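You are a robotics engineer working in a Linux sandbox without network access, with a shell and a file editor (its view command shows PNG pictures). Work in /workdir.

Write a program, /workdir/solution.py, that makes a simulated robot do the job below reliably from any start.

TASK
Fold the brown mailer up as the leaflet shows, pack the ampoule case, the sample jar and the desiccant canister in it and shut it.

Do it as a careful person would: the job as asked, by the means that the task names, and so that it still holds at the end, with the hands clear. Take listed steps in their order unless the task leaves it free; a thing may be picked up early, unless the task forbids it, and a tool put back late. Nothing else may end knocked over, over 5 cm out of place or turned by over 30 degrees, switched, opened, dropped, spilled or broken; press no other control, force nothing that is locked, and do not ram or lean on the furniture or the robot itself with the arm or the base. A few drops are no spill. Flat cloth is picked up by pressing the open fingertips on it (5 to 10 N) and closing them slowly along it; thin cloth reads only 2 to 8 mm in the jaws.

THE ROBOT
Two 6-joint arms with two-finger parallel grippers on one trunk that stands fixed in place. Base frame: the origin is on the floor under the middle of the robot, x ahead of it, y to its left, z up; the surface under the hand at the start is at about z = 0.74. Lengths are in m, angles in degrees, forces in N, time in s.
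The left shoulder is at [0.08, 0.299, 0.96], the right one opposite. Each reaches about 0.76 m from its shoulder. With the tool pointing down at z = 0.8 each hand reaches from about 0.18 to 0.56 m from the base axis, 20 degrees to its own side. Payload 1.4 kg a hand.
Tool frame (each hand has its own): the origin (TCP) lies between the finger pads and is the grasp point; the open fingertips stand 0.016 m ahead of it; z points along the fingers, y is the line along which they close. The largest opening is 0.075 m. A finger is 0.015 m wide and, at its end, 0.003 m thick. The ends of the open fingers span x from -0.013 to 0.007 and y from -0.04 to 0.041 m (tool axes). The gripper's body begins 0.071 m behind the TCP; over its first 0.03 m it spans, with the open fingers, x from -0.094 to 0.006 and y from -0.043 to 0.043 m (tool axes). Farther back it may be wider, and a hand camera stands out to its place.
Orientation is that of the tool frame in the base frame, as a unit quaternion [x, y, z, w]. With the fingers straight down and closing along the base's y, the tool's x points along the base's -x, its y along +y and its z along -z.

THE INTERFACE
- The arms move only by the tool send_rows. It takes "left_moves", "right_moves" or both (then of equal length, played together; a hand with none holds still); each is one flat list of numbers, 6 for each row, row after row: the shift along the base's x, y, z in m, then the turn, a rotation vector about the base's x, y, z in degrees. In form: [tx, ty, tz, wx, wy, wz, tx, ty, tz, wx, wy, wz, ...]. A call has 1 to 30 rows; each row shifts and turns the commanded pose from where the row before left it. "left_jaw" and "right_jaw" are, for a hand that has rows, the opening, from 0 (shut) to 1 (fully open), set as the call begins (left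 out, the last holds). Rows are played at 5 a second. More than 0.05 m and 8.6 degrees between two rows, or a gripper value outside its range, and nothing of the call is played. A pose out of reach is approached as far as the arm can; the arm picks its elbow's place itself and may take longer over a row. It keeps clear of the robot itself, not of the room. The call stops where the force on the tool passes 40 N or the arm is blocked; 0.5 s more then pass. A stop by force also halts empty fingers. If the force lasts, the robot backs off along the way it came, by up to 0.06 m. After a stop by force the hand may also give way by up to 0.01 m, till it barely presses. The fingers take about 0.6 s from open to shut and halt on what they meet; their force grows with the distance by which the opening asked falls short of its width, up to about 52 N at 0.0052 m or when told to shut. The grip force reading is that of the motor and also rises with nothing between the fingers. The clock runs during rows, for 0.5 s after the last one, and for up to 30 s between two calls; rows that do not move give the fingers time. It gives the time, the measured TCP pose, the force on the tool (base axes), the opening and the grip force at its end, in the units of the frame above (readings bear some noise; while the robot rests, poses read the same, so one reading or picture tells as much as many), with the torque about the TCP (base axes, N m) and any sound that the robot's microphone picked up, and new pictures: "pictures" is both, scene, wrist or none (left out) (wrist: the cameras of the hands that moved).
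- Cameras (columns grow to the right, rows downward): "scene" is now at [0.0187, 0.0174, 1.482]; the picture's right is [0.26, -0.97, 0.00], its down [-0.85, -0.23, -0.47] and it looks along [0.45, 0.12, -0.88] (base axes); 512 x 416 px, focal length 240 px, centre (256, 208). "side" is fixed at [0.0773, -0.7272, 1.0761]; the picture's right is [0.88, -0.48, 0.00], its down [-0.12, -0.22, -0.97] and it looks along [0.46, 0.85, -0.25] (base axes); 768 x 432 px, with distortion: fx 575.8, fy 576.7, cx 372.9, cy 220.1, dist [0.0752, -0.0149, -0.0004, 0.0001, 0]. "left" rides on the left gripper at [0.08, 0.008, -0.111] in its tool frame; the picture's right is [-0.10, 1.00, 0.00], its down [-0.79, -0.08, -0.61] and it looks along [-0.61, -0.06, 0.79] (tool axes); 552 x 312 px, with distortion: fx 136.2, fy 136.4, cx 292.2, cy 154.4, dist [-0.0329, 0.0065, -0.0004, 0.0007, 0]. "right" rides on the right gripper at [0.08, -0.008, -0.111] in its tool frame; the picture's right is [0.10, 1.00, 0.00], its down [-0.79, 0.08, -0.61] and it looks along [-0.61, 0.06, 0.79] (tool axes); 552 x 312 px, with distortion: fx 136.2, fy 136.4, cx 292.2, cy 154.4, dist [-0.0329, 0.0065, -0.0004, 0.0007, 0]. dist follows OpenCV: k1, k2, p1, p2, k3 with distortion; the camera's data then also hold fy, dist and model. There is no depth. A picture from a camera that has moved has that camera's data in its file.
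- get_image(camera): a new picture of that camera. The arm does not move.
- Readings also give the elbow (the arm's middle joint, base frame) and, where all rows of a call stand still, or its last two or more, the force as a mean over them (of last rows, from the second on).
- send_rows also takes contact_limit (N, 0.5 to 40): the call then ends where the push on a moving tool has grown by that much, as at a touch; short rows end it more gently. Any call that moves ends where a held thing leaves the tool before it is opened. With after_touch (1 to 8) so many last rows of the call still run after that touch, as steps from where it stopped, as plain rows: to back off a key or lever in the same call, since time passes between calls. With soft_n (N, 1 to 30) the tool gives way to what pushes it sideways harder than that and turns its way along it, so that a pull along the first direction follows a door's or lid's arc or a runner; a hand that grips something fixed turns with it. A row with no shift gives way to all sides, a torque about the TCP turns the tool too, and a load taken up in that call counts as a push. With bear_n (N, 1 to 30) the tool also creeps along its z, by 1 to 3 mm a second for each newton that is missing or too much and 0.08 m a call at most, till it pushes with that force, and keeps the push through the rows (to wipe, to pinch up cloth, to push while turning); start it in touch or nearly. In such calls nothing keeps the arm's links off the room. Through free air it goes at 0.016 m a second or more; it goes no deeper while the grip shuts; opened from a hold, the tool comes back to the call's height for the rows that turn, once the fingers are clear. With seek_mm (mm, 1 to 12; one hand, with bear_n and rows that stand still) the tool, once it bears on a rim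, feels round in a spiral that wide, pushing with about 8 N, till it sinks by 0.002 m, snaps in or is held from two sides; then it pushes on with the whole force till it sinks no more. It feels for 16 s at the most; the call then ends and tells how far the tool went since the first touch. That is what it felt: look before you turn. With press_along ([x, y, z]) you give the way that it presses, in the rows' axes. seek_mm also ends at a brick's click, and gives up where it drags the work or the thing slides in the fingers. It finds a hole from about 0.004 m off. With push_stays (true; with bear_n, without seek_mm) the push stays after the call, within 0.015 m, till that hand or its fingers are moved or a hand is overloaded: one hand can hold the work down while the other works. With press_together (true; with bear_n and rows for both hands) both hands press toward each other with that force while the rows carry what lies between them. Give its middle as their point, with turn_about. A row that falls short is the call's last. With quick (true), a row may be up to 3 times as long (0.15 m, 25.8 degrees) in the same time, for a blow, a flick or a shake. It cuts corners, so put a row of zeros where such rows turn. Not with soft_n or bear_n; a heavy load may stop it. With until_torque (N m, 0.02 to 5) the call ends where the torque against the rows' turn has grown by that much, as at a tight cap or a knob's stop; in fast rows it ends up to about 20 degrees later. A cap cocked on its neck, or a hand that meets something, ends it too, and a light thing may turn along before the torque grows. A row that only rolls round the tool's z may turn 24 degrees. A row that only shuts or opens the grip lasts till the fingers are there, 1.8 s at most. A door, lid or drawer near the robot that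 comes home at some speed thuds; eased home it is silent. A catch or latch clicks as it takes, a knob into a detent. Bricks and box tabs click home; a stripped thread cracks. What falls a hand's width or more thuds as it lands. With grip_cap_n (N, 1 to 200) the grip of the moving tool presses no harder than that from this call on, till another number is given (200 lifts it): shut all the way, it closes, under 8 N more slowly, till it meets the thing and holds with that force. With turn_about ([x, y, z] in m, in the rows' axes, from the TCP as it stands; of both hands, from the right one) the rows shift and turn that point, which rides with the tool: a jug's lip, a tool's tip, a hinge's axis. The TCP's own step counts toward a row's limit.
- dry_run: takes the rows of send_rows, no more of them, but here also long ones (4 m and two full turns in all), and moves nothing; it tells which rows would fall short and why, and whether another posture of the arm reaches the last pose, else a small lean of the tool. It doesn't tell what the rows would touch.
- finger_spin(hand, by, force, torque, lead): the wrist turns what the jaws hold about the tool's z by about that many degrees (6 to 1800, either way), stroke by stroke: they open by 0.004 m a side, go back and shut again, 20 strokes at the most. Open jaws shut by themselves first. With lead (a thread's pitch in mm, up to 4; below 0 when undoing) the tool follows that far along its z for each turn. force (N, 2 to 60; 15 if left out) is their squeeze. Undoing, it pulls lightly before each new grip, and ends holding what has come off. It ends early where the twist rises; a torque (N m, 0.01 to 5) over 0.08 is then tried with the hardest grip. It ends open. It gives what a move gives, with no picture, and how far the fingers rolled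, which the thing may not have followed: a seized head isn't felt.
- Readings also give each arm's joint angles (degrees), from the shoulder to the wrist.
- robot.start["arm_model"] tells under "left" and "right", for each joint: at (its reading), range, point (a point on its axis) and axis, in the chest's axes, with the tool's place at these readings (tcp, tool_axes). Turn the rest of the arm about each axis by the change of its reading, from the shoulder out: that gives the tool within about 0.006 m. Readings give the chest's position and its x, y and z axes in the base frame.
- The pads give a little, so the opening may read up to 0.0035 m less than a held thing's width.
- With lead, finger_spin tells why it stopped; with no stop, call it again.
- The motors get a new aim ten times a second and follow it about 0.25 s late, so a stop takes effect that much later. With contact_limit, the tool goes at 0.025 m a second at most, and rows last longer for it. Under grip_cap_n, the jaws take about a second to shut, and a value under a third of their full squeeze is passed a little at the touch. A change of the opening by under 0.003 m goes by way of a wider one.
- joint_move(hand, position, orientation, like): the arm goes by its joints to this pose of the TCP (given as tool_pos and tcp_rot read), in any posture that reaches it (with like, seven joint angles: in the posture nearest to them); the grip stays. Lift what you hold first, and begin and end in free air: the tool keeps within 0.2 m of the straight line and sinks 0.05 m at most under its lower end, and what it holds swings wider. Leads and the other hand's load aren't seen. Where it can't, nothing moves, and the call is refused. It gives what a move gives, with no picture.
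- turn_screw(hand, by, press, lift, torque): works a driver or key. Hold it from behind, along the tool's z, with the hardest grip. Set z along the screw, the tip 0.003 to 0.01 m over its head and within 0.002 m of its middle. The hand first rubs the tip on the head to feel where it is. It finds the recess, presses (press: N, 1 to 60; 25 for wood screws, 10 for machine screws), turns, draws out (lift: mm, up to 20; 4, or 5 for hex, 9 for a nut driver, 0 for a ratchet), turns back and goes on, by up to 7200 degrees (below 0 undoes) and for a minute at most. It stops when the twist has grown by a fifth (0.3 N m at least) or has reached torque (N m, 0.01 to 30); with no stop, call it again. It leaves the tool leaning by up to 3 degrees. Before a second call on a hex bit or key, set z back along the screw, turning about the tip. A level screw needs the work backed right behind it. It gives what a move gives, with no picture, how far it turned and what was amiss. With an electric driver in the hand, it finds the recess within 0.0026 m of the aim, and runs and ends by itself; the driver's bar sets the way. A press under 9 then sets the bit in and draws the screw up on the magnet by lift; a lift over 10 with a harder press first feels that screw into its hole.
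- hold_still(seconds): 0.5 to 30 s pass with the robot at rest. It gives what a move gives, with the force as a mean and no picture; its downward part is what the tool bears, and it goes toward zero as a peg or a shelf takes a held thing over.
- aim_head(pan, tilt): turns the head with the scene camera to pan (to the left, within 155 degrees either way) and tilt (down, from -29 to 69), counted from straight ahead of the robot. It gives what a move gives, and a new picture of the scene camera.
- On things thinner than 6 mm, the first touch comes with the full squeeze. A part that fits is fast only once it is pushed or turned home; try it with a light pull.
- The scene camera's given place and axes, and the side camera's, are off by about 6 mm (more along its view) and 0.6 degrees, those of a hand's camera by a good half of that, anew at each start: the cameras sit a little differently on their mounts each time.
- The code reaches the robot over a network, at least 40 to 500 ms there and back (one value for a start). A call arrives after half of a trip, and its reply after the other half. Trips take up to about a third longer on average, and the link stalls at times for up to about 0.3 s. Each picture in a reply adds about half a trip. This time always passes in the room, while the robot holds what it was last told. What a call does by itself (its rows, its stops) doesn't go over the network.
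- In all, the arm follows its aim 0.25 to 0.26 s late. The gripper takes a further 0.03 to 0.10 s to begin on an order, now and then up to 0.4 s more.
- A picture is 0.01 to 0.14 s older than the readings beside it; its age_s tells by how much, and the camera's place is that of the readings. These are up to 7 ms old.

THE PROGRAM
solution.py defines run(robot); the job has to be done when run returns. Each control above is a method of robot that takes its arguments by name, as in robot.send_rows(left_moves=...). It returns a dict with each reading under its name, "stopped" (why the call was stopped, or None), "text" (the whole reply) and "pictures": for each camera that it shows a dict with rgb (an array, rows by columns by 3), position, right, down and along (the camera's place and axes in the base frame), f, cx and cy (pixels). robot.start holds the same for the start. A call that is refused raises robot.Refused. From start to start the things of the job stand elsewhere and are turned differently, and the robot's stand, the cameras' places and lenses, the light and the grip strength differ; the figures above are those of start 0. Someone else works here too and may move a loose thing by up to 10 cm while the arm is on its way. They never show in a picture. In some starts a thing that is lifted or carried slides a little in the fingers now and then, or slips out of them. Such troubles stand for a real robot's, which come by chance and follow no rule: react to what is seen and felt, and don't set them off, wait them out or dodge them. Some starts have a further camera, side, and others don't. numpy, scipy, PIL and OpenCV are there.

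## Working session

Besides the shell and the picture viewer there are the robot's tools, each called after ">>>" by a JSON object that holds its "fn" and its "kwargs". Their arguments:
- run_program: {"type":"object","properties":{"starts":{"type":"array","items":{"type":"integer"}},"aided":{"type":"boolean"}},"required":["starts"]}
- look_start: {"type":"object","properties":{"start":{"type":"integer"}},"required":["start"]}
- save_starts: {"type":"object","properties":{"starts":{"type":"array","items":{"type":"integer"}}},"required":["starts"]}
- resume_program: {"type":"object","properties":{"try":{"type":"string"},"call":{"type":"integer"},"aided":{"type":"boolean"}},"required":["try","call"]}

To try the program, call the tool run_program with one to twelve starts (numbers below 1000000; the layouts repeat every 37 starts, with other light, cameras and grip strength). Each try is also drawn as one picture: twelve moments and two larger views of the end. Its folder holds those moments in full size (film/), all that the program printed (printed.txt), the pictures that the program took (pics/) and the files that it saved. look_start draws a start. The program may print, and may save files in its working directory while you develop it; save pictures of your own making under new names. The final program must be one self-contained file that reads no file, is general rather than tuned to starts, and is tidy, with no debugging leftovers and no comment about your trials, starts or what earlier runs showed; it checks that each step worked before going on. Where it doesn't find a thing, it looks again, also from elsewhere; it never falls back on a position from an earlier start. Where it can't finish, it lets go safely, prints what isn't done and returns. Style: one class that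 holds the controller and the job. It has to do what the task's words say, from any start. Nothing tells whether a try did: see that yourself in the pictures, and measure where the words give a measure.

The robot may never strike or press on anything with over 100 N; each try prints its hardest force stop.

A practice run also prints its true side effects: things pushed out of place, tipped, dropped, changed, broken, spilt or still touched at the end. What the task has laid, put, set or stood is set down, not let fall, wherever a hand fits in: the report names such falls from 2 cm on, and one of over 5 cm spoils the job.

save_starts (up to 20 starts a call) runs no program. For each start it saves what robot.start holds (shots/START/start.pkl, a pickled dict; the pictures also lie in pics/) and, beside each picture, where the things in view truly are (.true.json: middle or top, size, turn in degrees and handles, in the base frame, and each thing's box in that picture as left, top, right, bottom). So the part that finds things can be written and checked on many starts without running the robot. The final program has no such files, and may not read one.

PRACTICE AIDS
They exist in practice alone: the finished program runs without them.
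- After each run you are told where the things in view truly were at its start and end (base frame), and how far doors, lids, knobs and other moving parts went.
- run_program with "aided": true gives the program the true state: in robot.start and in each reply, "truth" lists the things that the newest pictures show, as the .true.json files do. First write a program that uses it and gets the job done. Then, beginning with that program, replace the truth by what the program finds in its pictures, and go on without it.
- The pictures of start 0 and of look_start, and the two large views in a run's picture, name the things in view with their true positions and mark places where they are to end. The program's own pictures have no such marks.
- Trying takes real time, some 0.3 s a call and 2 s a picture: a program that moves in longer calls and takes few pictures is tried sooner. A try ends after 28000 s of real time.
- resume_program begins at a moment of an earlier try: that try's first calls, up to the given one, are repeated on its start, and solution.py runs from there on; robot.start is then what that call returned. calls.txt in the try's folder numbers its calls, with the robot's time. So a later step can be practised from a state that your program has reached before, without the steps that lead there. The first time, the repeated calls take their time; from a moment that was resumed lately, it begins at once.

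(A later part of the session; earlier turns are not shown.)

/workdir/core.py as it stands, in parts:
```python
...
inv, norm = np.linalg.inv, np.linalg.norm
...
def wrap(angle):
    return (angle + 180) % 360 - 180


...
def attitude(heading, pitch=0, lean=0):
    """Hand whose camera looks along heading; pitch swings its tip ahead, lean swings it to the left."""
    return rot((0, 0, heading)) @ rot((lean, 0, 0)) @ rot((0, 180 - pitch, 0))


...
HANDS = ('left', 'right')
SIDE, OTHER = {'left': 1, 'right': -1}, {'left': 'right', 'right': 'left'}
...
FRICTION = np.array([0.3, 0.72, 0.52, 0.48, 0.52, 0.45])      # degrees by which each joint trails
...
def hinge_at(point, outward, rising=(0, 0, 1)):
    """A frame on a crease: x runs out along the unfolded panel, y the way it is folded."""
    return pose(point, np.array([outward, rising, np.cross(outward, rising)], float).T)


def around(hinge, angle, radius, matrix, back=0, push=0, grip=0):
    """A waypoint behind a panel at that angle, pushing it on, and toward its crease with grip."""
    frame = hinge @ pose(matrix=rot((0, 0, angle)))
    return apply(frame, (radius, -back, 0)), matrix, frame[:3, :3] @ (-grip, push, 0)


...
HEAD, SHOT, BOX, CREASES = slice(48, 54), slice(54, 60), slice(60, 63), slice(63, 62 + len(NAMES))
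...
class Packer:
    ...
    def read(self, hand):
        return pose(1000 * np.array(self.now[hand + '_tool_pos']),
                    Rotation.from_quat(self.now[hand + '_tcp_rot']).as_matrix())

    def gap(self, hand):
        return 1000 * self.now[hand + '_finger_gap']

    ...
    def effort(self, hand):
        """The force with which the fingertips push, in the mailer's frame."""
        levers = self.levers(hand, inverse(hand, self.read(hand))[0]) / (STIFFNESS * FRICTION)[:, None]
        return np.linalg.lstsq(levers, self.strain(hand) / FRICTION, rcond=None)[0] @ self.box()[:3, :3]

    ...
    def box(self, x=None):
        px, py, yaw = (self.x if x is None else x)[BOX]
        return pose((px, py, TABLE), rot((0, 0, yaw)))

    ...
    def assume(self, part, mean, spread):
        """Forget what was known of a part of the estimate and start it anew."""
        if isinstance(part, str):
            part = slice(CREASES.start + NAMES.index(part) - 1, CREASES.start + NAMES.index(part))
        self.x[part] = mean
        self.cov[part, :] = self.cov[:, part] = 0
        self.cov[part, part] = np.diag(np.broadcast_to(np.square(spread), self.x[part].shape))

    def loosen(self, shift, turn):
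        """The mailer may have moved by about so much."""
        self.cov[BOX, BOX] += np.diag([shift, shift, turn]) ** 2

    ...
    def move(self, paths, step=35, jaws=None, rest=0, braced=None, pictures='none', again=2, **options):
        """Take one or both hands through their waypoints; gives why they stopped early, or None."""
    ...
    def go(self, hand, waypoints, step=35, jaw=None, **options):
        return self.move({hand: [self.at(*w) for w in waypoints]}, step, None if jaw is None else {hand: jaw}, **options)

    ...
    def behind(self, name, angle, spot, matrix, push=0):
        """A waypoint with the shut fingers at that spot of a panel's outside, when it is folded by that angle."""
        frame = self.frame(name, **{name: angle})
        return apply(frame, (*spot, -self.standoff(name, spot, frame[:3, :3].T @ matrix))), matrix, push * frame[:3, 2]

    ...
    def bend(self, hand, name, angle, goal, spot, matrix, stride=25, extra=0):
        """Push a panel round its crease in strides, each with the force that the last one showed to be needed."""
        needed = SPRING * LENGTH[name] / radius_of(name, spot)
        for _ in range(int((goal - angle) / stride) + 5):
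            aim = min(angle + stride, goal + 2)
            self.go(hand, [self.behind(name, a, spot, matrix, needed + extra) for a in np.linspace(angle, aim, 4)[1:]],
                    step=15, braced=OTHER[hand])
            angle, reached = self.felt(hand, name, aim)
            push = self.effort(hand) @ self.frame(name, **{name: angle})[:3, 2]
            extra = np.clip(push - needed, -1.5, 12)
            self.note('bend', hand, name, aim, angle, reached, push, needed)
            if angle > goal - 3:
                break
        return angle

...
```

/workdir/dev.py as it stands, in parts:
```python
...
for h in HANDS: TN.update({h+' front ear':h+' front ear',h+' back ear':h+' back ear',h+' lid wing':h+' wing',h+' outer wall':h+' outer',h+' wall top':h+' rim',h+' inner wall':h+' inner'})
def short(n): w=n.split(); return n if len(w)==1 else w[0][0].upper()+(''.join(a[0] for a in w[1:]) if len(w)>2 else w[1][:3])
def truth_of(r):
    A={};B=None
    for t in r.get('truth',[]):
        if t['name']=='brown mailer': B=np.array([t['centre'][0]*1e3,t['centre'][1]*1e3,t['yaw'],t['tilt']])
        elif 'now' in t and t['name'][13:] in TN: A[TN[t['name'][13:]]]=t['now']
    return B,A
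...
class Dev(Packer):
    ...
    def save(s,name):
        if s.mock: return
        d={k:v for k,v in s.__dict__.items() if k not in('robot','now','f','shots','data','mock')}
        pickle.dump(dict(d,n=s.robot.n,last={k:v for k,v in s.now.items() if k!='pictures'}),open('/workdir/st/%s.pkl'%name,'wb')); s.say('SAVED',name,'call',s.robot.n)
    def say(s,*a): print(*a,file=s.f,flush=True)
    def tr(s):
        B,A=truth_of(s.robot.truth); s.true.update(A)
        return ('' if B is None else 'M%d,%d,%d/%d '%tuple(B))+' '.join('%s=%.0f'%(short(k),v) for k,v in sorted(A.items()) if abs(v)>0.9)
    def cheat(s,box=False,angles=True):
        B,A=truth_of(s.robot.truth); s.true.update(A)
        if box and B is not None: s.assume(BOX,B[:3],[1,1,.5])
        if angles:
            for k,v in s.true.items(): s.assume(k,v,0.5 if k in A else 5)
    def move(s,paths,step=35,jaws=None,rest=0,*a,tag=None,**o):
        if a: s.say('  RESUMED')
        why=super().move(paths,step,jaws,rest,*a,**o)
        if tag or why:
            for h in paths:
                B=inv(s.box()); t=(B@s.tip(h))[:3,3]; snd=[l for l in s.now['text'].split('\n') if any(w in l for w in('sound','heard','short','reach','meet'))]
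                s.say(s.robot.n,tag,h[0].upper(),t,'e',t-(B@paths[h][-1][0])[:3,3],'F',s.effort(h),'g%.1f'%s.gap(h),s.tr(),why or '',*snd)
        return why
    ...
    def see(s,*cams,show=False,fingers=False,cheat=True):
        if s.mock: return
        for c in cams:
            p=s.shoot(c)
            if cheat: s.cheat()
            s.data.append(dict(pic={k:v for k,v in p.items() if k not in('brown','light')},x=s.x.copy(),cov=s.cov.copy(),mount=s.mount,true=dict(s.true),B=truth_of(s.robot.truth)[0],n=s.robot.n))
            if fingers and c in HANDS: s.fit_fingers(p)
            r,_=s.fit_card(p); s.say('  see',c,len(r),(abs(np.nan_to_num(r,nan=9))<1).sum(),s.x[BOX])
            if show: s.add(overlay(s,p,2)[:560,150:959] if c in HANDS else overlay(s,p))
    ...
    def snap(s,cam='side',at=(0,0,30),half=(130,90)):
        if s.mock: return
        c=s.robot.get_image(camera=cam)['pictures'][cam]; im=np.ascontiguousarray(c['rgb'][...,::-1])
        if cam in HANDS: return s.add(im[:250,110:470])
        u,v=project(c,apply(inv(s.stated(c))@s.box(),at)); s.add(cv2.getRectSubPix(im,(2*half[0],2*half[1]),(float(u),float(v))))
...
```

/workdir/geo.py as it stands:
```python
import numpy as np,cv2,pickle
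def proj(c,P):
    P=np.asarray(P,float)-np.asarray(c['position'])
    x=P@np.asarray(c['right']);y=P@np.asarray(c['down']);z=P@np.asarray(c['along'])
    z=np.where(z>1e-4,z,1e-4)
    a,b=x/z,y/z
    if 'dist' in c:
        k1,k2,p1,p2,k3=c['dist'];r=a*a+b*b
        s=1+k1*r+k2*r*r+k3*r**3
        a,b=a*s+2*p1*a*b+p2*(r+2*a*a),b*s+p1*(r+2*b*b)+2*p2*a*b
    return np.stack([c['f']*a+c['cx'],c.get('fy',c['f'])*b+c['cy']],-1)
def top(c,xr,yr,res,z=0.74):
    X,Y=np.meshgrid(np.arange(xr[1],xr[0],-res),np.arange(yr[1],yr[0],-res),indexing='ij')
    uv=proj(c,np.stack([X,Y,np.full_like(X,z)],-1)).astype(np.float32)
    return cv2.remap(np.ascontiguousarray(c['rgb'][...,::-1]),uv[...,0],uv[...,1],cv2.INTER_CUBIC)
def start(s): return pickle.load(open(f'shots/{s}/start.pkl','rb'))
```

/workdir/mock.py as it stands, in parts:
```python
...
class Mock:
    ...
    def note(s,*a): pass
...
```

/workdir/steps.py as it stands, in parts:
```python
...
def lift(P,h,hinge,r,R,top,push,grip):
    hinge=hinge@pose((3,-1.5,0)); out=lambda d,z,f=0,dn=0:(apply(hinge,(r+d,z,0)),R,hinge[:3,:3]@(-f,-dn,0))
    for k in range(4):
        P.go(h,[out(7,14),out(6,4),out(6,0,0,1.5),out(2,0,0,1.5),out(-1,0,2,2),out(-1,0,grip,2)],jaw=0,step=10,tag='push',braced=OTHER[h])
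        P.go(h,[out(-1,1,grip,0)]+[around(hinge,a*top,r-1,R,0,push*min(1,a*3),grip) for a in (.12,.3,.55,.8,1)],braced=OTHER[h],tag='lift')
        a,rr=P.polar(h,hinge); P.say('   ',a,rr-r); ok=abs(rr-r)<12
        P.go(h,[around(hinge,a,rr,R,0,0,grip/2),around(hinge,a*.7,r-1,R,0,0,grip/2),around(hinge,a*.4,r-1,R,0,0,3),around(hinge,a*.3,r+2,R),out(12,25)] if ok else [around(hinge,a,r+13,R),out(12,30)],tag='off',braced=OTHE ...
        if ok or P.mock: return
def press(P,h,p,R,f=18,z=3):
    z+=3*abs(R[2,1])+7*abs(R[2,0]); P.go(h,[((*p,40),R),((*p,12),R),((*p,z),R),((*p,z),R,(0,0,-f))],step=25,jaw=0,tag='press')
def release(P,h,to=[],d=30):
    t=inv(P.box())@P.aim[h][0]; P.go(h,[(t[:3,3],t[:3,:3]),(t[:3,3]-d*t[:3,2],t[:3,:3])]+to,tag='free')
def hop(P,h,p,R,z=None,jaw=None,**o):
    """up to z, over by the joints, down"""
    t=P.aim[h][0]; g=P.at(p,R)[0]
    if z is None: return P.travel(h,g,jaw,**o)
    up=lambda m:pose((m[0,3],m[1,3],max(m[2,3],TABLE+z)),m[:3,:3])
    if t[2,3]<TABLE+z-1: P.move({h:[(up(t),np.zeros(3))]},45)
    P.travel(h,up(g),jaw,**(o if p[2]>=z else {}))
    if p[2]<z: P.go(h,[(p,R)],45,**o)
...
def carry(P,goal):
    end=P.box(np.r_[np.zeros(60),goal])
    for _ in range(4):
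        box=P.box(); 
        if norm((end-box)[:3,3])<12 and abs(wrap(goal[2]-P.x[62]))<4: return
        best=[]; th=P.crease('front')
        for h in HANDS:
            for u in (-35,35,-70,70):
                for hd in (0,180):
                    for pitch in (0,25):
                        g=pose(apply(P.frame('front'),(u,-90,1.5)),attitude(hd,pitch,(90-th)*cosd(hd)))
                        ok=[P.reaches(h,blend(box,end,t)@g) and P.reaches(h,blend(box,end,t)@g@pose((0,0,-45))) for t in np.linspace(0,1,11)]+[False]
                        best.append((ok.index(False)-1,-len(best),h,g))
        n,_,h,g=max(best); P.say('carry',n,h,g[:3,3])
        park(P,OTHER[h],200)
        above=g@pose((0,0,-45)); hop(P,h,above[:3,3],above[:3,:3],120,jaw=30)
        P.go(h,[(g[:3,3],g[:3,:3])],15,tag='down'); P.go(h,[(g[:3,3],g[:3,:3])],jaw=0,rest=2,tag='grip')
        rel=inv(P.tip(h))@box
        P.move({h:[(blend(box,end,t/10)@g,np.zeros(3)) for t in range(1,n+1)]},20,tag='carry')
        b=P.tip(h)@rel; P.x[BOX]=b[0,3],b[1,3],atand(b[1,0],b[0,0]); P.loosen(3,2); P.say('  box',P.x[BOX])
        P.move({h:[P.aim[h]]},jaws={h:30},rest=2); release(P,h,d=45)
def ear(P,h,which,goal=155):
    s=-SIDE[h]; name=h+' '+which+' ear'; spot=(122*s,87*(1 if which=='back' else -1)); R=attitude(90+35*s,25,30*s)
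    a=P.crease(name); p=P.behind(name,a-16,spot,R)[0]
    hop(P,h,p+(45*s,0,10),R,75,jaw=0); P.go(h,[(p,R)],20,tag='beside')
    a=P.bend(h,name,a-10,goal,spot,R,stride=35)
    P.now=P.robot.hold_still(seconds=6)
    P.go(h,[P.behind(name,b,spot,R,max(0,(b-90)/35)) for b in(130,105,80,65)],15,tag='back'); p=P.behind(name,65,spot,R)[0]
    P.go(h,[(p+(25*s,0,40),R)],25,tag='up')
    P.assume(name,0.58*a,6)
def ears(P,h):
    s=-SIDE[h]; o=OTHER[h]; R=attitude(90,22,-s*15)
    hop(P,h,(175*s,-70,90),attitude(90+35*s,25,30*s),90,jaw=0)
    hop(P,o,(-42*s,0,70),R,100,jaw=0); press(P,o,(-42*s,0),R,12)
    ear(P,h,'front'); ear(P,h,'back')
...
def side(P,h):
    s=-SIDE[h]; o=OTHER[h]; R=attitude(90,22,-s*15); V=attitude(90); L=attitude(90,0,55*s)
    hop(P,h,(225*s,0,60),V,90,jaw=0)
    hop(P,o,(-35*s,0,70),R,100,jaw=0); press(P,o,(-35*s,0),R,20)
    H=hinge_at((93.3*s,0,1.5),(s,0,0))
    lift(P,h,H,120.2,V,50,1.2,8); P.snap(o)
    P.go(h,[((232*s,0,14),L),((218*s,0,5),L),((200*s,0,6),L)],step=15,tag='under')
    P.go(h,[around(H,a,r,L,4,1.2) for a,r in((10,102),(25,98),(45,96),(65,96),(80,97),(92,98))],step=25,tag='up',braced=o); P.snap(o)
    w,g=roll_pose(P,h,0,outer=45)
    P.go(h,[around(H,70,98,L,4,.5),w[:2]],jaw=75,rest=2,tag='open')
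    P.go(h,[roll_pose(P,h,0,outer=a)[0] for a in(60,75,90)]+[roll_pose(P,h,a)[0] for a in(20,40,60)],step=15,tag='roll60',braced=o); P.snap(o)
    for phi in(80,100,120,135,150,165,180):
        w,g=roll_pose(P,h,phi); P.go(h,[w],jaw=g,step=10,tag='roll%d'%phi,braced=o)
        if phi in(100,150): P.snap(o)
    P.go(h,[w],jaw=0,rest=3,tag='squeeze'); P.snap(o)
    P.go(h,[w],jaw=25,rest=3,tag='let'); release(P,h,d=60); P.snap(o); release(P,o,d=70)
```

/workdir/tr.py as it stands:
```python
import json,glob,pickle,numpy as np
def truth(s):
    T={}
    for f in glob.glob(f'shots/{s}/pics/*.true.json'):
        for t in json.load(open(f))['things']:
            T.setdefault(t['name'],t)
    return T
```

View /workdir/v/last.png

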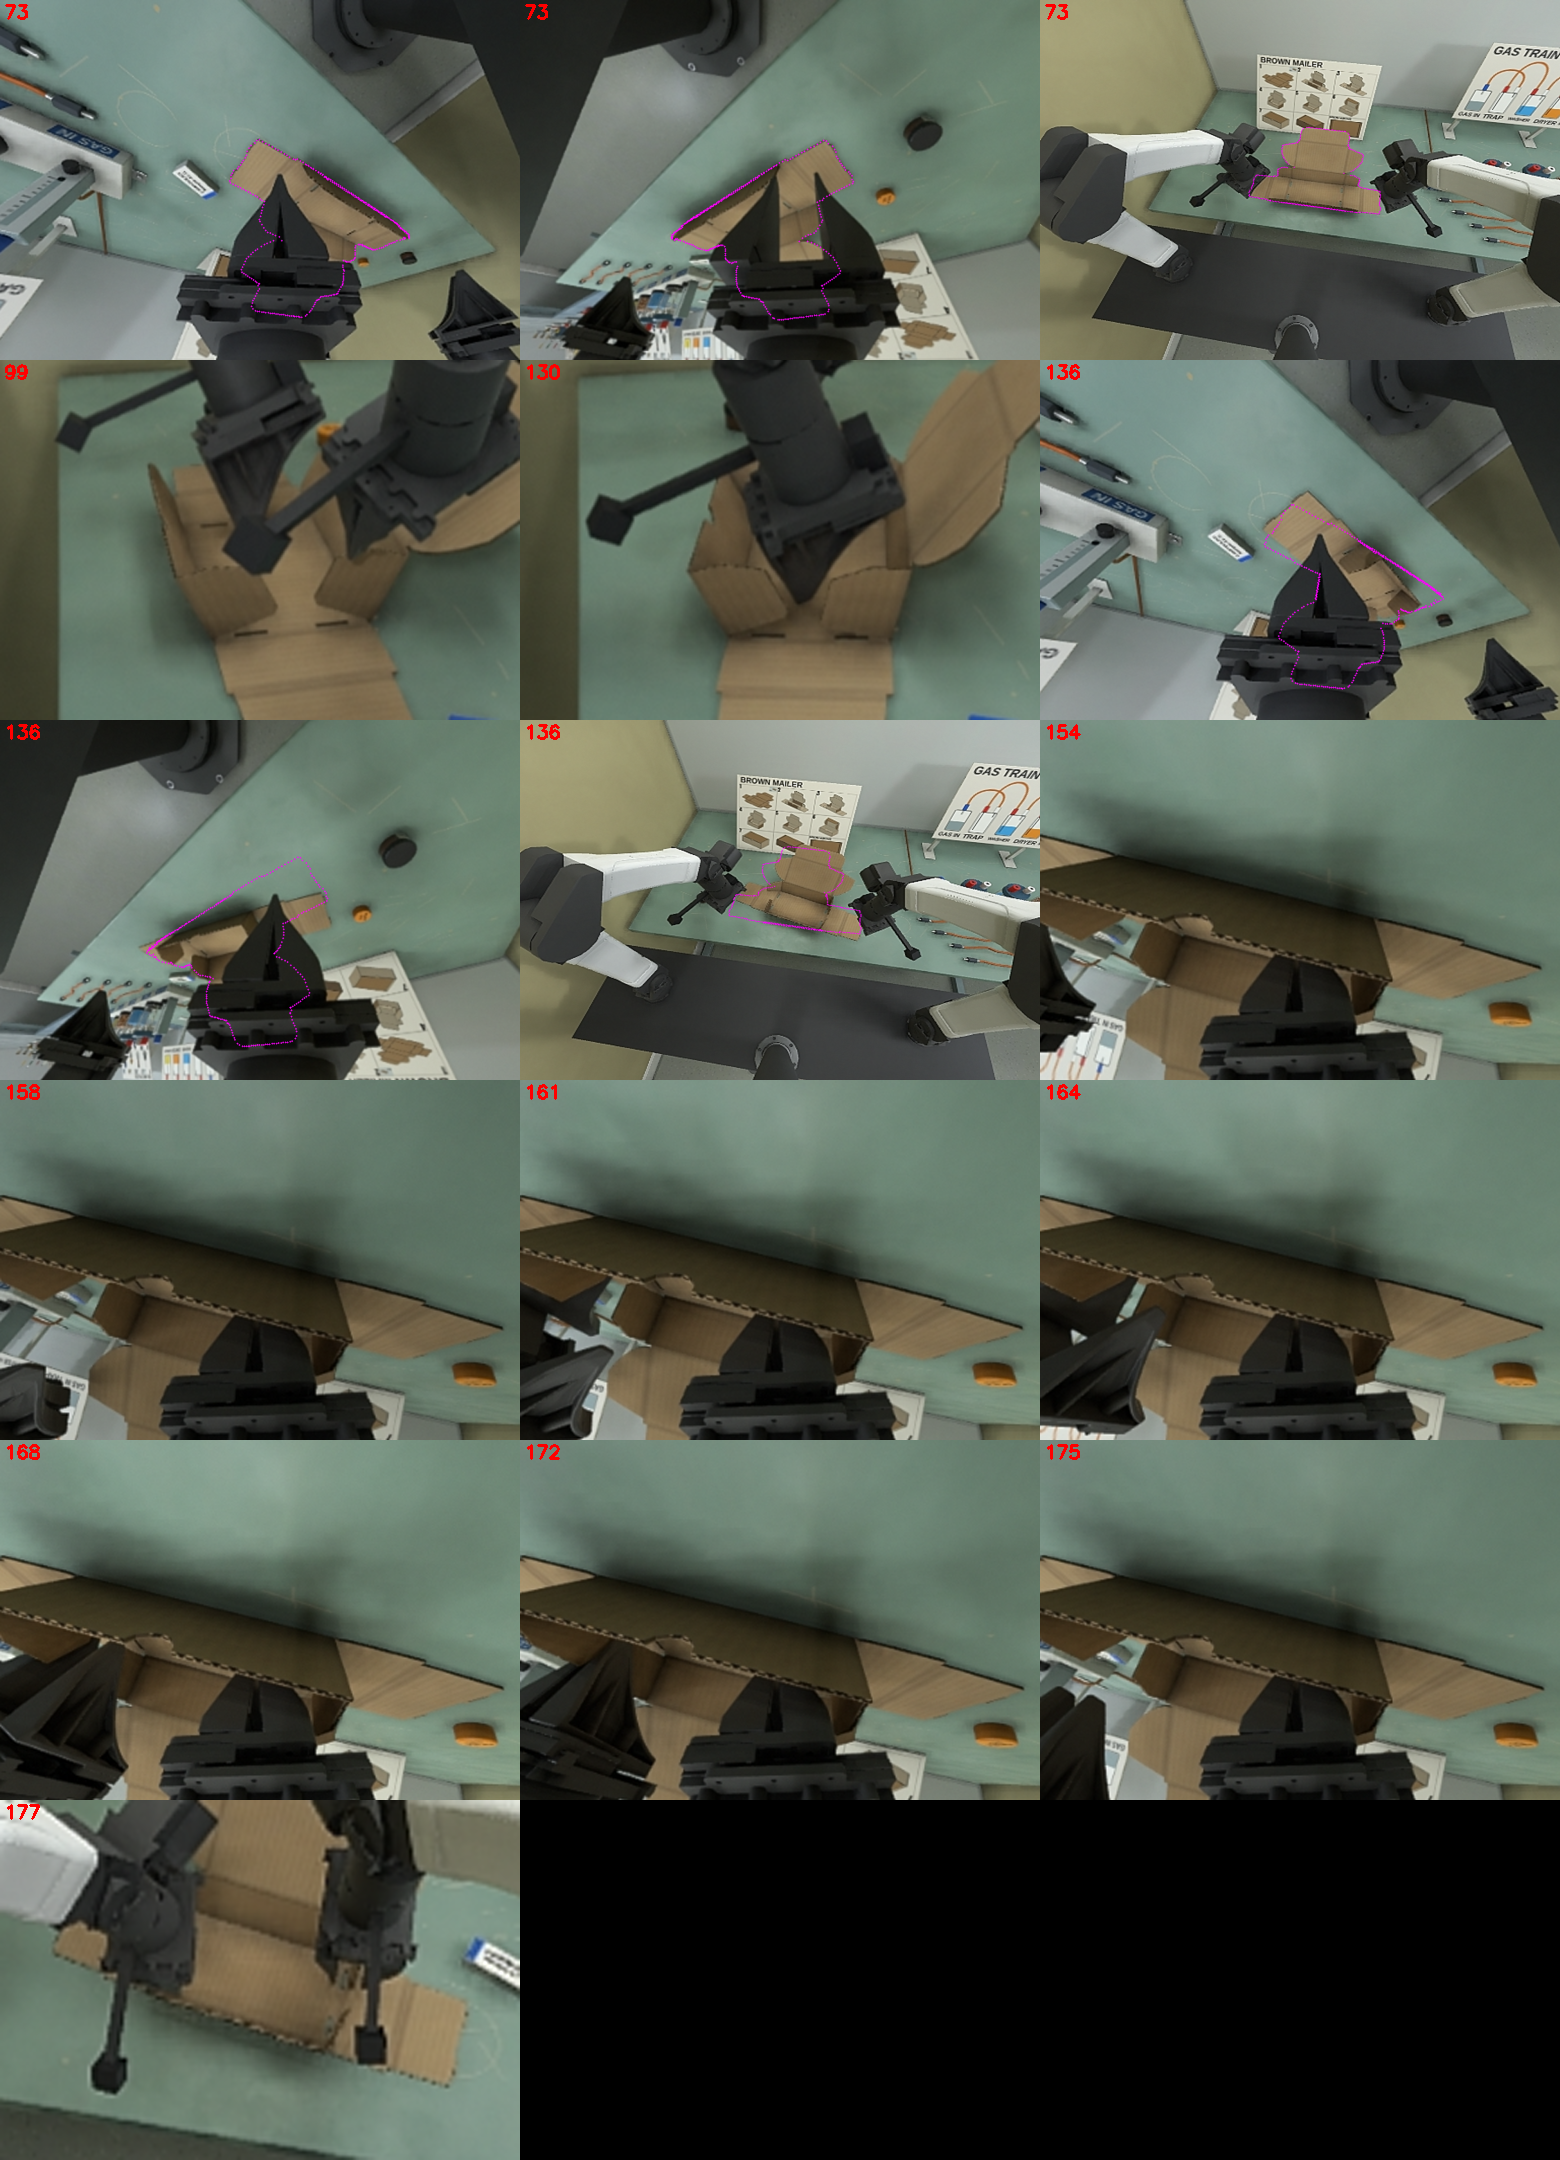

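```bash
cd /workdir
python - <<'E'
s=open('steps.py').read()
s=s.replace("spot=(122*s,87*(1 if which=='back' else -1)); R=attitude(90+35*s,25,30*s)","spot=(123*s,79*(1 if which=='back' else -1)); R=attitude(90+35*s,25,30*s) if which=='front' else attitude(90,25,52*s)")
s=s.replace("goal=155","goal=160").replace("press(P,o,(-42*s,0),R,12)","press(P,o,(-42*s,0),R,17)")
s=s.replace("""    hop(P,h,p+(45*s,0,10),R,75,jaw=0); P.go(h,[(p,R)],20,tag='beside')""","""    P.go(h,[((175*s,0,60),R),(p+(55*s,0,10),R)] if which=='back' else [(p+(25*s,0,20),R)],jaw=0); P.go(h,[(p,R)],20,tag='beside')""")
s=s.replace("P.go(h,[(p+(25*s,0,40),R)],25,tag='up')","P.go(h,[(p+(40*s,0,20),R)],25)")
s+='''
def walls(P):
    h='right' if abs(wrap(P.x[62]))>90 else 'left'; o=OTHER[h]; g=-SIDE[h]; U=30*g
    A=lambda lean,pitch=0:attitude(90+90*g,pitch,g*lean); Rr=A(55); Rl=A(-45)
    release(P,h,[((U,280,50),A(0))])
    P.go(o,[((U,-72,70),A(-25))]); press(P,o,(U,-72),A(-25),20)
    HF=hinge_at((U,-54,1.5),(0,-1,0)); HB=hinge_at((U,54,1.5),(0,1,0)); H0=hinge_at((U,-54,1.5),(0,1,0))
    lift(P,h,hinge_at((U,112.2,1.5),(0,1,0)),155.8,A(0),50,1.2,9)
    under=[((U,284,14),Rr),((U,272,5),Rr),((U,250,6),Rr)]
    P.go(h,under,step=15)
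    P.go(h,[around(H0,a,r,Rr,4,.7) for a,r in((6,301),(15,294),(25,284),(35,277),(45,273),(55,270),(66,268),(75,268))],step=35,tag='up')
    P.go(h,[around(H0,a,r,Rr,4,0) for a,r in((55,272),(40,280),(26,292),(16,305),(10,340))],step=45)
    release(P,o); press(P,o,(U,-38),A(-22),20); P.note('front set')
    P.go(h,under,step=15)
    P.go(h,[around(HB,a,r,Rr,4,1) for a,r in((8,195),(20,195),(35,197),(50,200),(65,200),(80,200),(92,198))],step=40,tag='up')
    P.go(h,[around(HB,a,r,Rr,4,0) for a,r in((75,198),(55,198),(35,198))]+[((U,228,60),Rr),((U,200,25),Rr),((U,150,14),Rr),((U,110,14),Rr),((U,92,16),Rr)],step=35,tag='in')
    a=P.bend(h,'back',25,165,(U,97),Rr)
    P.now=P.robot.hold_still(seconds=15); P.note('held')
    P.go(h,[P.behind('back',b,(U,97),Rr,max(0,(b-90)/12)) for b in(145,125,105,85,60)]+[((U,150,25),Rr),((U,250,30),Rr),((U,290,60),Rr)],braced=o,tag='back')
    P.assume('back',95,5); P.assume('lid',-40,8); P.assume('front',15,5); P.cheat()
    release(P,o,[((U,-130,40),Rl)],50); P.save('a1')
    R=A(0); P.go(h,[((U,290,200),A(20)),((U,130,200),A(10)),((U,12,120),R)]); press(P,h,(U,12),R,20)
    P.go(o,[((U,-122,14),Rl),((U,-112,6),Rl),around(HF,18,46,Rl,4)],step=15,tag='under')
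    a=P.bend(o,'front',15,160,(U,-98),Rl)
    P.now=P.robot.hold_still(seconds=15); P.note('held')
    P.go(o,[P.behind('front',b,(U,-98),Rl,max(0,(b-90)/14)) for b in(140,120,100,80)]+[((U,-85,80),Rl)],braced=h,tag='back')
    release(P,h,d=110); P.assume('front',94,5); P.cheat()
def look(P,show=False):
    for h in HANDS: hop(P,h,(-170*SIDE[h],0,130),attitude(90-60*SIDE[h],10,0),110,pictures='both' if h=='right' else 'none')
    P.loosen(3,2); P.see('right','left','scene',show=show); P.cheat(box=norm(truth_of(P.robot.truth)[0][:3]-P.x[BOX])>4) if not P.mock else 0
'''
s=s.replace("jaw=0,tag='press')","jaw=0)").replace("+to,tag='free')","+to)").replace("15,tag='down')","15)").replace("rest=2,tag='grip')","rest=2)")
open('steps.py','w').write(s)
s=open('core.py').read()
s=s.replace("self.note('bend', hand, name, aim, angle, reached, push, needed)","self.note('bend', int(aim), int(angle), reached.astype(int), push)")
open('core.py','w').write(s)
s=open('dev.py').read()
s=s.replace("""        return ('' if B is None else 'M%d,%d,%d/%d '%tuple(B))+' '.join('%s=%.0f'%(short(k),v) for k,v in sorted(A.items()) if abs(v)>0.9)""",
"""        A={short(k):'%.0f'%(round(v)+0) for k,v in sorted(A.items())}; A['M']='' if B is None else '%d,%d,%d/%d'%tuple(B); last=s.__dict__.setdefault('shown',{})
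        out=' '.join(k+'='+v for k,v in A.items() if last.get(k,'0')!=v); last.update(A); return out""")
s=s.replace("s.say(s.robot.n,tag,h[0].upper(),t,'e',t-(B@paths[h][-1][0])[:3,3],'F',s.effort(h),'g%.1f'%s.gap(h),s.tr(),why or '',*snd)","s.say(s.robot.n,tag,h[0].upper(),I(t),'e',I(t-(B@paths[h][-1][0])[:3,3]),'F',I(s.effort(h)),*(['g%.1f'%s.gap(h)] if s.gap(h)>.3 else []),s.tr(),why or '',*snd)")
s=s.replace("def short(n)","I=lambda v:','.join('%d'%round(a) for a in v)\ndef short(n)")
s=s.replace("s.say('  see',c,len(r),(abs(np.nan_to_num(r,nan=9))<1).sum(),s.x[BOX])","s.say('  see',c,len(r),(abs(np.nan_to_num(r,nan=9))<1).sum(),I(s.x[BOX]))")
open('dev.py','w').write(s)
E
cat > exp.py <<'E'
from steps import *
STATE='/workdir/st/a0.pkl'
def main(P):
    walls(P); P.save('a2'); P.card=True
    if P.mock:
        for h in HANDS: P.assume(h+' back ear',-25,1); P.assume(h+' front ear',-20,1)
    carry(P,(400,10,-90))
    look(P,True); P.save('b0')
    ears(P,'right'); release(P,'left',d=70); look(P)
    ears(P,'left'); release(P,'right',d=70)
    look(P,True); P.save('b1')
    side(P,'right'); P.snap('scene',half=(80,55)); P.save('b2')
E
sed -i "s/; P.snap(o)\$//; s/if phi in(100,150): P.snap(o)/if phi in(100,150): P.snap(h)/" steps.py; python mock.py 36
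```

```text
[('r', array([ 30.,  12., 120.]))] rreach=-23 rlim=10
[('r', array([30., 12.,  3.]))] rreach=-17 rlim=13
[('l', array([ 30., -58.,  46.]))] arms=43 cmd=11
[('l', array([ 30., -38.,  42.]))] arms=29 cmd=2
[('l', array([ 30., -21.,  31.]))] arms=21 cmd=-6
[('l', array([ 30., -13.,  18.]))] arms=17 cmd=-8
back arms=21 cmd=-4
[('r', array([ 30.,  12., 113.]))] rreach=-21 rlim=10
[('r', array([ 30.,  12., 200.]))] rreach=-51 rlim=2
[('r', array([132., 406., 200.]))] rreach=-22 rlim=0
[('l', array([ -35., -135.,  120.]))] llim=-22
[('l', array([ -35., -135.,    2.]))] llim=-18 ltable=-82
[('l', array([-35., -90.,   2.]))] llim=-15 ltable=-82
[('l', array([-35., -90.,   2.]))] llim=-13 ltable=-82 l:front=-2
[('l', array([-35., -90.,   2.]))] llim=-13 ltable=-82
[('l', array([ -35., -135.,    2.]))] llim=-18 ltable=-82
[('l', array([ -35., -135.,  120.]))] llim=-22 ltable=-42
[('l', array([ -35., -135.,  120.]))] llim=-22
[('l', array([ -35., -135.,    2.]))] llim=-18 ltable=-82
[('l', array([-35., -90.,   2.]))] llim=-15 ltable=-82
[('l', array([-35., -90.,   2.]))] llim=-13 ltable=-82 l:front=-2
[('l', array([-35., -90.,   2.]))] llim=-13 ltable=-82
[('l', array([ -35., -135.,    2.]))] llim=-18 ltable=-82
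[('l', array([ -35., -135.,  120.]))] llim=-22 ltable=-42
[('l', array([ -35., -135.,  120.]))] llim=-22
[('l', array([ -35., -135.,    2.]))] llim=-18 ltable=-82
[('l', array([-35., -90.,   2.]))] llim=-15 ltable=-82
[('l', array([-35., -90.,   2.]))] llim=-13 ltable=-82 l:front=-2
[('l', array([-35., -90.,   2.]))] llim=-13 ltable=-82
[('l', array([ -35., -135.,    2.]))] llim=-18 ltable=-82
[('l', array([ -35., -135.,  120.]))] llim=-22 ltable=-42
[('l', array([ -35., -135.,  120.]))] llim=-22
[('l', array([ -35., -135.,    2.]))] llim=-18 ltable=-82
[('l', array([-35., -90.,   2.]))] llim=-15 ltable=-82
[('l', array([-35., -90.,   2.]))] llim=-13 ltable=-82 l:front=-2
[('l', array([-35., -90.,   2.]))] llim=-13 ltable=-82
[('l', array([ -35., -135.,    2.]))] llim=-18 ltable=-82
[('l', array([ -35., -135.,  110.]))] llim=-21 ltable=-46
[('l', array([-170.,   -0.,  130.]))] lreach=-132 llim=-43 ltable=16
[('r', array([170.,   0., 130.]))] arms=-12 cmd=-9
[('r', array([175., -70.,  90.]))] arms=-18 cmd=-17 rlim=-14
[('l', array([-42.,   0., 100.]))] arms=-16 cmd=-18 lreach=-47 llim=-1
[('l', array([-42.,   0.,  70.]))] arms=-7 cmd=-15
[('l', array([-42.,   0.,   6.]))] arms=-10 cmd=-17 l:floor=2
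[('r', array([106., -79., -47.]))] arms=0 cmd=-13 rlim=-11 rplate=-18 rtable=10 r:Rfe=-5 r:Rout=-6 r:Rrim=1
beside rlim=-1 rplate=17 rtable=-10 r:Rfe=-11 r:Rout=-11 r:Rrim=-11 r:Rinn=-10 r:floor=-7 r:front=-4
[('r', array([128., -79., -54.]))] rlim=-7 rplate=-12 rtable=-11 r:floor=3 r:Rfe=-11 r:Rout=-11 r:Rrim=-9 r:Rinn=-11
[('r', array([127., -79.,   8.]))] arms=18 cmd=-4 rlim=-8 rplate=-18 rtable=17 r:Rfe=-4 r:Rout=-6 r:Rrim=-6 r:Rinn=-3
[('r', array([106., -79.,  31.]))] arms=5 cmd=-15 rlim=-6 rplate=-13
[('r', array([ 83., -79.,  34.]))] arms=5 cmd=-11 rlim=-2 rplate=10
[('r', array([ 64., -79.,  22.]))] arms=10 cmd=-11 rlim=1
[('r', array([ 60., -79.,  15.]))] arms=20 cmd=-4 rlim=3
back arms=5 cmd=-9 rlim=-5 rplate=-4
[('r', array([153., -79.,  47.]))] arms=5 cmd=-17 rlim=-11 rplate=-16
[('r', array([118.,  79., -70.]))] arms=9 cmd=-10 rlim=-46 rplate=-32 rtable=-40 r:Rout=1 r:Rrim=-3 r:Rinn=-14
beside rlim=-50 rplate=-31 rtable=-50 r:Rbe=-11 r:Rout=-14 r:Rrim=-14 r:Rinn=-18
[('r', array([123.,  79., -22.]))] rlim=-48 rplate=-32 rtable=-45 r:Rbe=-10 r:Rout=-12 r:Rrim=-12 r:Rinn=-15
[('r', array([122.,  79.,  14.]))] rlim=-37 rplate=-32 r:Rbe=4
[('r', array([106.,  79.,  31.]))] rlim=-41 rplate=-24
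[('r', array([86., 79., 35.]))] rlim=-46 rplate=-1
[('r', array([67., 79., 26.]))] rlim=-49 rplate=16
[('r', array([60., 79., 17.]))] rlim=-49 rplate=15
back rlim=-50 rplate=-12
[('r', array([149.,  79.,  49.]))] rlim=-35 rplate=-13
[('l', array([-59., -26.,  69.]))] llim=20 l:floor=2
[('l', array([-59., -26., 110.]))] lreach=13 llim=11
[('l', array([-170.,   -0.,  130.]))] lreach=-53 llim=-2
[('r', array([149.,  79., 110.]))] rlim=-32 rplate=-2
[('r', array([170.,   0., 130.]))] arms=-62 cmd=-53 rreach=18 rlim=-25 rplate=6
[('l', array([-175.,  -70.,   90.]))] arms=-5 cmd=8 lreach=-158 llim=-22
[('r', array([ 42.,  -0., 100.]))] arms=-13 cmd=-15 rreach=4 rlim=-26
[('r', array([42., -0., 70.]))] arms=-8 cmd=-11 rreach=11 rlim=-26
[('r', array([42., -0.,  6.]))] arms=-2 cmd=-5 rreach=14 rlim=-26 r:floor=2
[('l', array([-106.,  -79.,  -47.]))] arms=-16 cmd=9 lreach=-142 llim=-19 ltable=9 l:Lfe=-5 l:Lout=-7 l:Lrim=-0
beside arms=-25 cmd=2 lreach=-74 llim=-8 ltable=-11 l:Lfe=-11 l:Lout=-11 l:Lrim=-12 l:Linn=-12 l:floor=-6 l:front=-3
[('l', array([-128.,  -79.,  -54.]))] arms=-23 cmd=9 lreach=-107 llim=-11 ltable=-11 l:Lfe=-11 l:Lout=-11 l:Lrim=-10 l:Linn=-12
[('l', array([-127.,  -79.,    8.]))] arms=-11 cmd=19 lreach=-110 llim=-18 ltable=16 l:Lfe=-4 l:Lout=-6 l:Lrim=-7 l:Linn=-4
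[('l', array([-106.,  -79.,   31.]))] arms=-3 lreach=-99 llim=-20
[('l', array([-83., -79.,  34.]))] arms=-7 lreach=-77 llim=-20
[('l', array([-64., -79.,  22.]))] arms=-9 cmd=15 lreach=-55 llim=-18
[('l', array([-60., -79.,  15.]))] arms=-9 cmd=13 lreach=-42 llim=-16
back arms=-9 lreach=-91 llim=-18
[('l', array([-153.,  -79.,   47.]))] arms=2 lreach=-131 llim=-19
[('l', array([-118.,   79.,  -70.]))] arms=-44 cmd=-34 lreach=-212 llim=-25 ltable=-41 l:Lout=2 l:Lrim=-2 l:Linn=-14
beside arms=-48 cmd=-42 lreach=-173 llim=-9 ltable=-51 l:Lbe=-11 l:Lout=-14 l:Lrim=-14 l:Linn=-19
[('l', array([-123.,   79.,  -22.]))] arms=-49 cmd=-36 lreach=-187 llim=-16 ltable=-46 l:Lbe=-10 l:Lout=-11 l:Lrim=-12 l:Linn=-15
[('l', array([-122.,   79.,   14.]))] arms=-37 cmd=-14 lreach=-188 llim=-20 l:Lbe=3
[('l', array([-106.,   79.,   31.]))] arms=-28 cmd=-14 lreach=-178 llim=-21
[('l', array([-86.,  79.,  35.]))] arms=-26 cmd=-17 lreach=-162 llim=-21
[('l', array([-67.,  79.,  26.]))] arms=-31 cmd=-26 lreach=-142 llim=-19
[('l', array([-60.,  79.,  17.]))] arms=-36 cmd=-27 lreach=-129 llim=-16
back arms=-33 cmd=-16 lreach=-170 llim=-19
[('l', array([-149.,   79.,   49.]))] arms=-20 cmd=-2 lreach=-208 llim=-21
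[('r', array([ 59., -26.,  69.]))] arms=-54 cmd=-60 rreach=-4 rlim=-29 r:floor=2
[('l', array([-149.,   79.,  110.]))] arms=-61 cmd=-70 lreach=-210 llim=-26
[('l', array([-170.,   -0.,  130.]))] arms=-57 cmd=-60 lreach=-205 llim=-24
[('r', array([ 59., -26., 110.]))] arms=-45 cmd=-46 rreach=-13 rlim=-29
[('r', array([170.,   0., 130.]))] arms=-51 cmd=-63 rreach=-5 rlim=-23
[('r', array([225.,  -0.,  90.]))] arms=-7 cmd=3 rlim=-33 rplate=19
[('r', array([225.,  -0.,  60.]))] arms=31 rlim=-33 rplate=10
[('l', array([-35.,   0., 100.]))] arms=29 lreach=-46 llim=-1
[('l', array([-35.,   0.,   6.]))] l:floor=2
push rlim=-34 rplate=-13 r:Rinn=-2
lift arms=40 cmd=15 rlim=-34 rplate=-10 r:Rinn=-2
off arms=40 cmd=6 rlim=-34 rplate=1
under rlim=-49 rplate=-31 r:Rinn=1
up rlim=-49 rplate=-31
open rlim=-45 rplate=-19
roll60 rlim=-50 rplate=-14
roll80 rlim=-37
roll100 rlim=-35
roll120 rlim=-31
roll135 arms=41 rlim=-28
roll150 arms=26 cmd=17 rlim=-25
roll165 arms=13 cmd=4 rlim=-23
roll180 arms=2 cmd=-9 rlim=-20
squeeze arms=2 cmd=-9 rlim=-18
let arms=2 cmd=-9 rlim=-18
[('r', array([ 90., -12.,  80.]))] arms=-22 cmd=-39 rlim=-20
[('l', array([-52., -26.,  69.]))] arms=-22 cmd=-34 l:floor=2
time 301
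```

```bash
cd /workdir; python - <<'E'
s=open('steps.py').read()
s=s.replace("R=A(0); P.go(h,[((U,290,200),A(20)),((U,130,200),A(10)),((U,12,120),R)]); press(P,h,(U,12),R,20)","R=A(7,18); over=[((U,270,215),A(35,18)),((U,70,205),A(35,18)),((U,22,110),A(15,18))]; P.card=True; P.go(h,over); press(P,h,(U,18),R,20); P.card=False")
s=s.replace("release(P,h,d=110); P.assume('front',94,5)","release(P,h,over[::-1],40); P.assume('front',94,5)")
s=s.replace("Rl=A(-45)","Rl=A(-52)")
open('steps.py','w').write(s)
s=open('dev.py').read()
s=s.replace("""    def cheat(s,box=False,angles=True):
""","""    def cheat(s,box=False,angles=True):
        if s.mock: return
""")
open('dev.py','w').write(s)
E
python mock.py 36 | head -40
```

```text
[('r', array([30., 18.,  6.]))] r:lid=-2 r:floor=2 r:back=3
[('l', array([ 30., -22.,  31.]))] arms=33
[('l', array([ 30., -13.,  18.]))] arms=27
back arms=33
[('r', array([ 54., -49., 120.]))] arms=16 cmd=10
[('r', array([ 54., -49.,  78.]))] arms=14 cmd=5
[('r', array([ 35., -51.,  37.]))] arms=23 cmd=15
[('r', array([ 35., -51.,  37.]))] arms=41 r:front=-2
carry r:front=-0 r:back=-3 r:lid=-14 r:Rwin=-13 r:tuck=-32
[('l', array([-42.,   0.,   6.]))] l:floor=2
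[('r', array([124., -66.,  27.]))] r:Rfe=-3
[('r', array([121., -38.,  25.]))] r:Rfe=2
beside r:Rwin=1
[('r', array([123.,  66.,  28.]))] r:Rbe=-3
[('r', array([61., 33., 25.]))] r:Rwin=-2 r:back=1 r:Rbe=1
[('l', array([-59., -26.,  69.]))] l:floor=2
[('r', array([42.,  0.,  6.]))] r:floor=2
[('l', array([-124.,  -66.,   27.]))] l:Lfe=-3
[('l', array([-121.,  -38.,   25.]))] l:Lfe=3
beside l:Lwin=2
[('l', array([-123.,   66.,   28.]))] l:Lbe=-3
[('l', array([-61.,  33.,  25.]))] l:Lwin=-1 l:back=1 l:Lbe=1
[('r', array([ 59., -26.,  69.]))] r:floor=2
[('l', array([-35.,   0.,   6.]))] l:floor=2
push r:Rinn=-2
lift r:Rinn=-1
under r:Rinn=2
roll165 r:Rfe=4
roll180 r:Rfe=1 r:Rbe=1
squeeze r:Rfe=-3 r:Rbe=-3
[('l', array([-52., -26.,  69.]))] l:floor=2
time 243
```

>>> {"fn": "resume_program", "kwargs": {"try": "015_start36", "call": 5, "aided": true}}

```text
start 36: the program ran to its end; ended at 154 s after 66 calls; force stops 1, the hardest at 40 N; side effects: sample box front is still touched; picture: runs/030_start36/film.png
truly, at the start (base frame, m): brown mailer middle [0.416, 0.098, 0.741], turned -179.0 degrees; ampoule case middle [0.468, -0.249, 0.749], turned -117.0 degrees; brown mailer inside top [0.416, 0.094, 0.743], turned -179.0 degrees; sample jar middle [0.409, 0.336, 0.752], turned 157.0 degrees; desiccant canister middle [0.53, 0.244, 0.748], turned 15.0 degrees; brown mailer right lid wing middle [0.314, -0.068, 0.741], turned to 0.0 degrees (shut 90.0, open 0.0); brown mailer lid middle [0.417, -0.067, 0.741], turned to -0.0 degrees (shut 90.0, open 0.0); brown mailer tuck flap middle [0.418, -0.144, 0.741], turned to -0.0 degrees (shut 90.0, open 0.0); brown mailer right back ear middle [0.303, 0.015, 0.741], turned to 0.0 degrees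 (shut 90.0, open 0.0); brown mailer back wall middle [0.416, 0.015, 0.741], turned to -0.0 degrees (shut 90.0, open 0.0); brown mailer right front ear middle [0.301, 0.178, 0.741], turned to -0.0 degrees (shut 90.0, open 0.0); brown mailer right outer wall middle [0.293, 0.097, 0.741], turned to -0.0 degrees (shut 90.0, open 0.0); brown mailer right wall top middle [0.261, 0.096, 0.741], turned to -0.0 degrees (shut 90.0, open 0.0); brown mailer right inner wall middle [0.229, 0.096, 0.741], turned to -0.0 degrees (shut 90.0, open 0.0); brown mailer left lid wing middle [0.52, -0.066, 0.741], turned to 0.0 degrees (shut 90.0, open 0.0); brown mailer front wall middle [0.415, 0.18, 0.741], turned to 0.0 degrees (shut 90.0, open 0.0)
truly, at the end (base frame, m): brown mailer middle [0.372, 0.085, 0.742], turned -171.0 degrees; ampoule case middle [0.468, -0.236, 0.749], turned -116.0 degrees; brown mailer inside top [0.373, 0.081, 0.743], turned -171.0 degrees; sample jar middle [0.401, 0.358, 0.752], turned 153.0 degrees; desiccant canister middle [0.53, 0.26, 0.748], turned 18.0 degrees; brown mailer front wall middle [0.36, 0.166, 0.749], turned to 15.9 degrees (shut 90.0, open 0.0); brown mailer left front ear middle [0.472, 0.183, 0.749], turned to 0.2 degrees (shut 90.0, open 0.0); brown mailer left outer wall middle [0.493, 0.104, 0.742], turned to 0.5 degrees (shut 90.0, open 0.0); brown mailer left wall top middle [0.525, 0.109, 0.742], turned to -0.0 degrees (shut 90.0, open 0.0); brown mailer back wall middle [0.382, 0.025, 0.77], turned to 76.5 degrees (shut 90.0, open 0.0); brown mailer right front ear middle [0.248, 0.147, 0.749], turned to 0.1 degrees (shut 90.0, open 0.0); brown mailer left inner wall middle [0.557, 0.114, 0.742], turned to -0.0 degrees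 (shut 90.0, open 0.0); brown mailer left back ear middle [0.494, 0.038, 0.767], turned to -13.2 degrees (shut 90.0, open 0.0); brown mailer right outer wall middle [0.251, 0.066, 0.742], turned to 0.4 degrees (shut 90.0, open 0.0); brown mailer lid middle [0.386, 0.002, 0.848], turned to -4.6 degrees (shut 90.0, open 0.0); brown mailer left lid wing middle [0.487, 0.018, 0.848], turned to -0.0 degrees (shut 90.0, open 0.0)
truly, parts that move: brown mailer right lid wing turns from 90 (shut) to 0 (open) degrees: 0 at the start, 0 to 0 on the way, -0 at the end; brown mailer lid turns from 90 (shut) to 0 (open) degrees: -0 at the start, -26.8 to 40.7 on the way, -4.6 at the end; brown mailer tuck flap turns from 90 (shut) to 0 (open) degrees: -0 at the start, -3.2 to 6.3 on the way, -0.1 at the end; brown mailer right back ear turns from 90 (shut) to 0 (open) degrees: 0 at the start, -27.9 to 0 on the way, -13.2 at the end; brown mailer back wall turns from 90 (shut) to 0 (open) degrees: -0 at the start, -1.6 to 146.9 on the way, 76.5 at the end; brown mailer right front ear turns from 90 (shut) to 0 (open) degrees: -0 at the start, -0.3 to 0.1 on the way, 0.1 at the end; brown mailer right outer wall turns from 90 (shut) to 0 (open) degrees: -0 at the start, -0 to 3.4 on the way, 0.4 at the end; brown mailer right wall top turns from 90 (shut) to 0 (open) degrees: -0 at the start, -0 to -0 on the way, -0 at the end
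```

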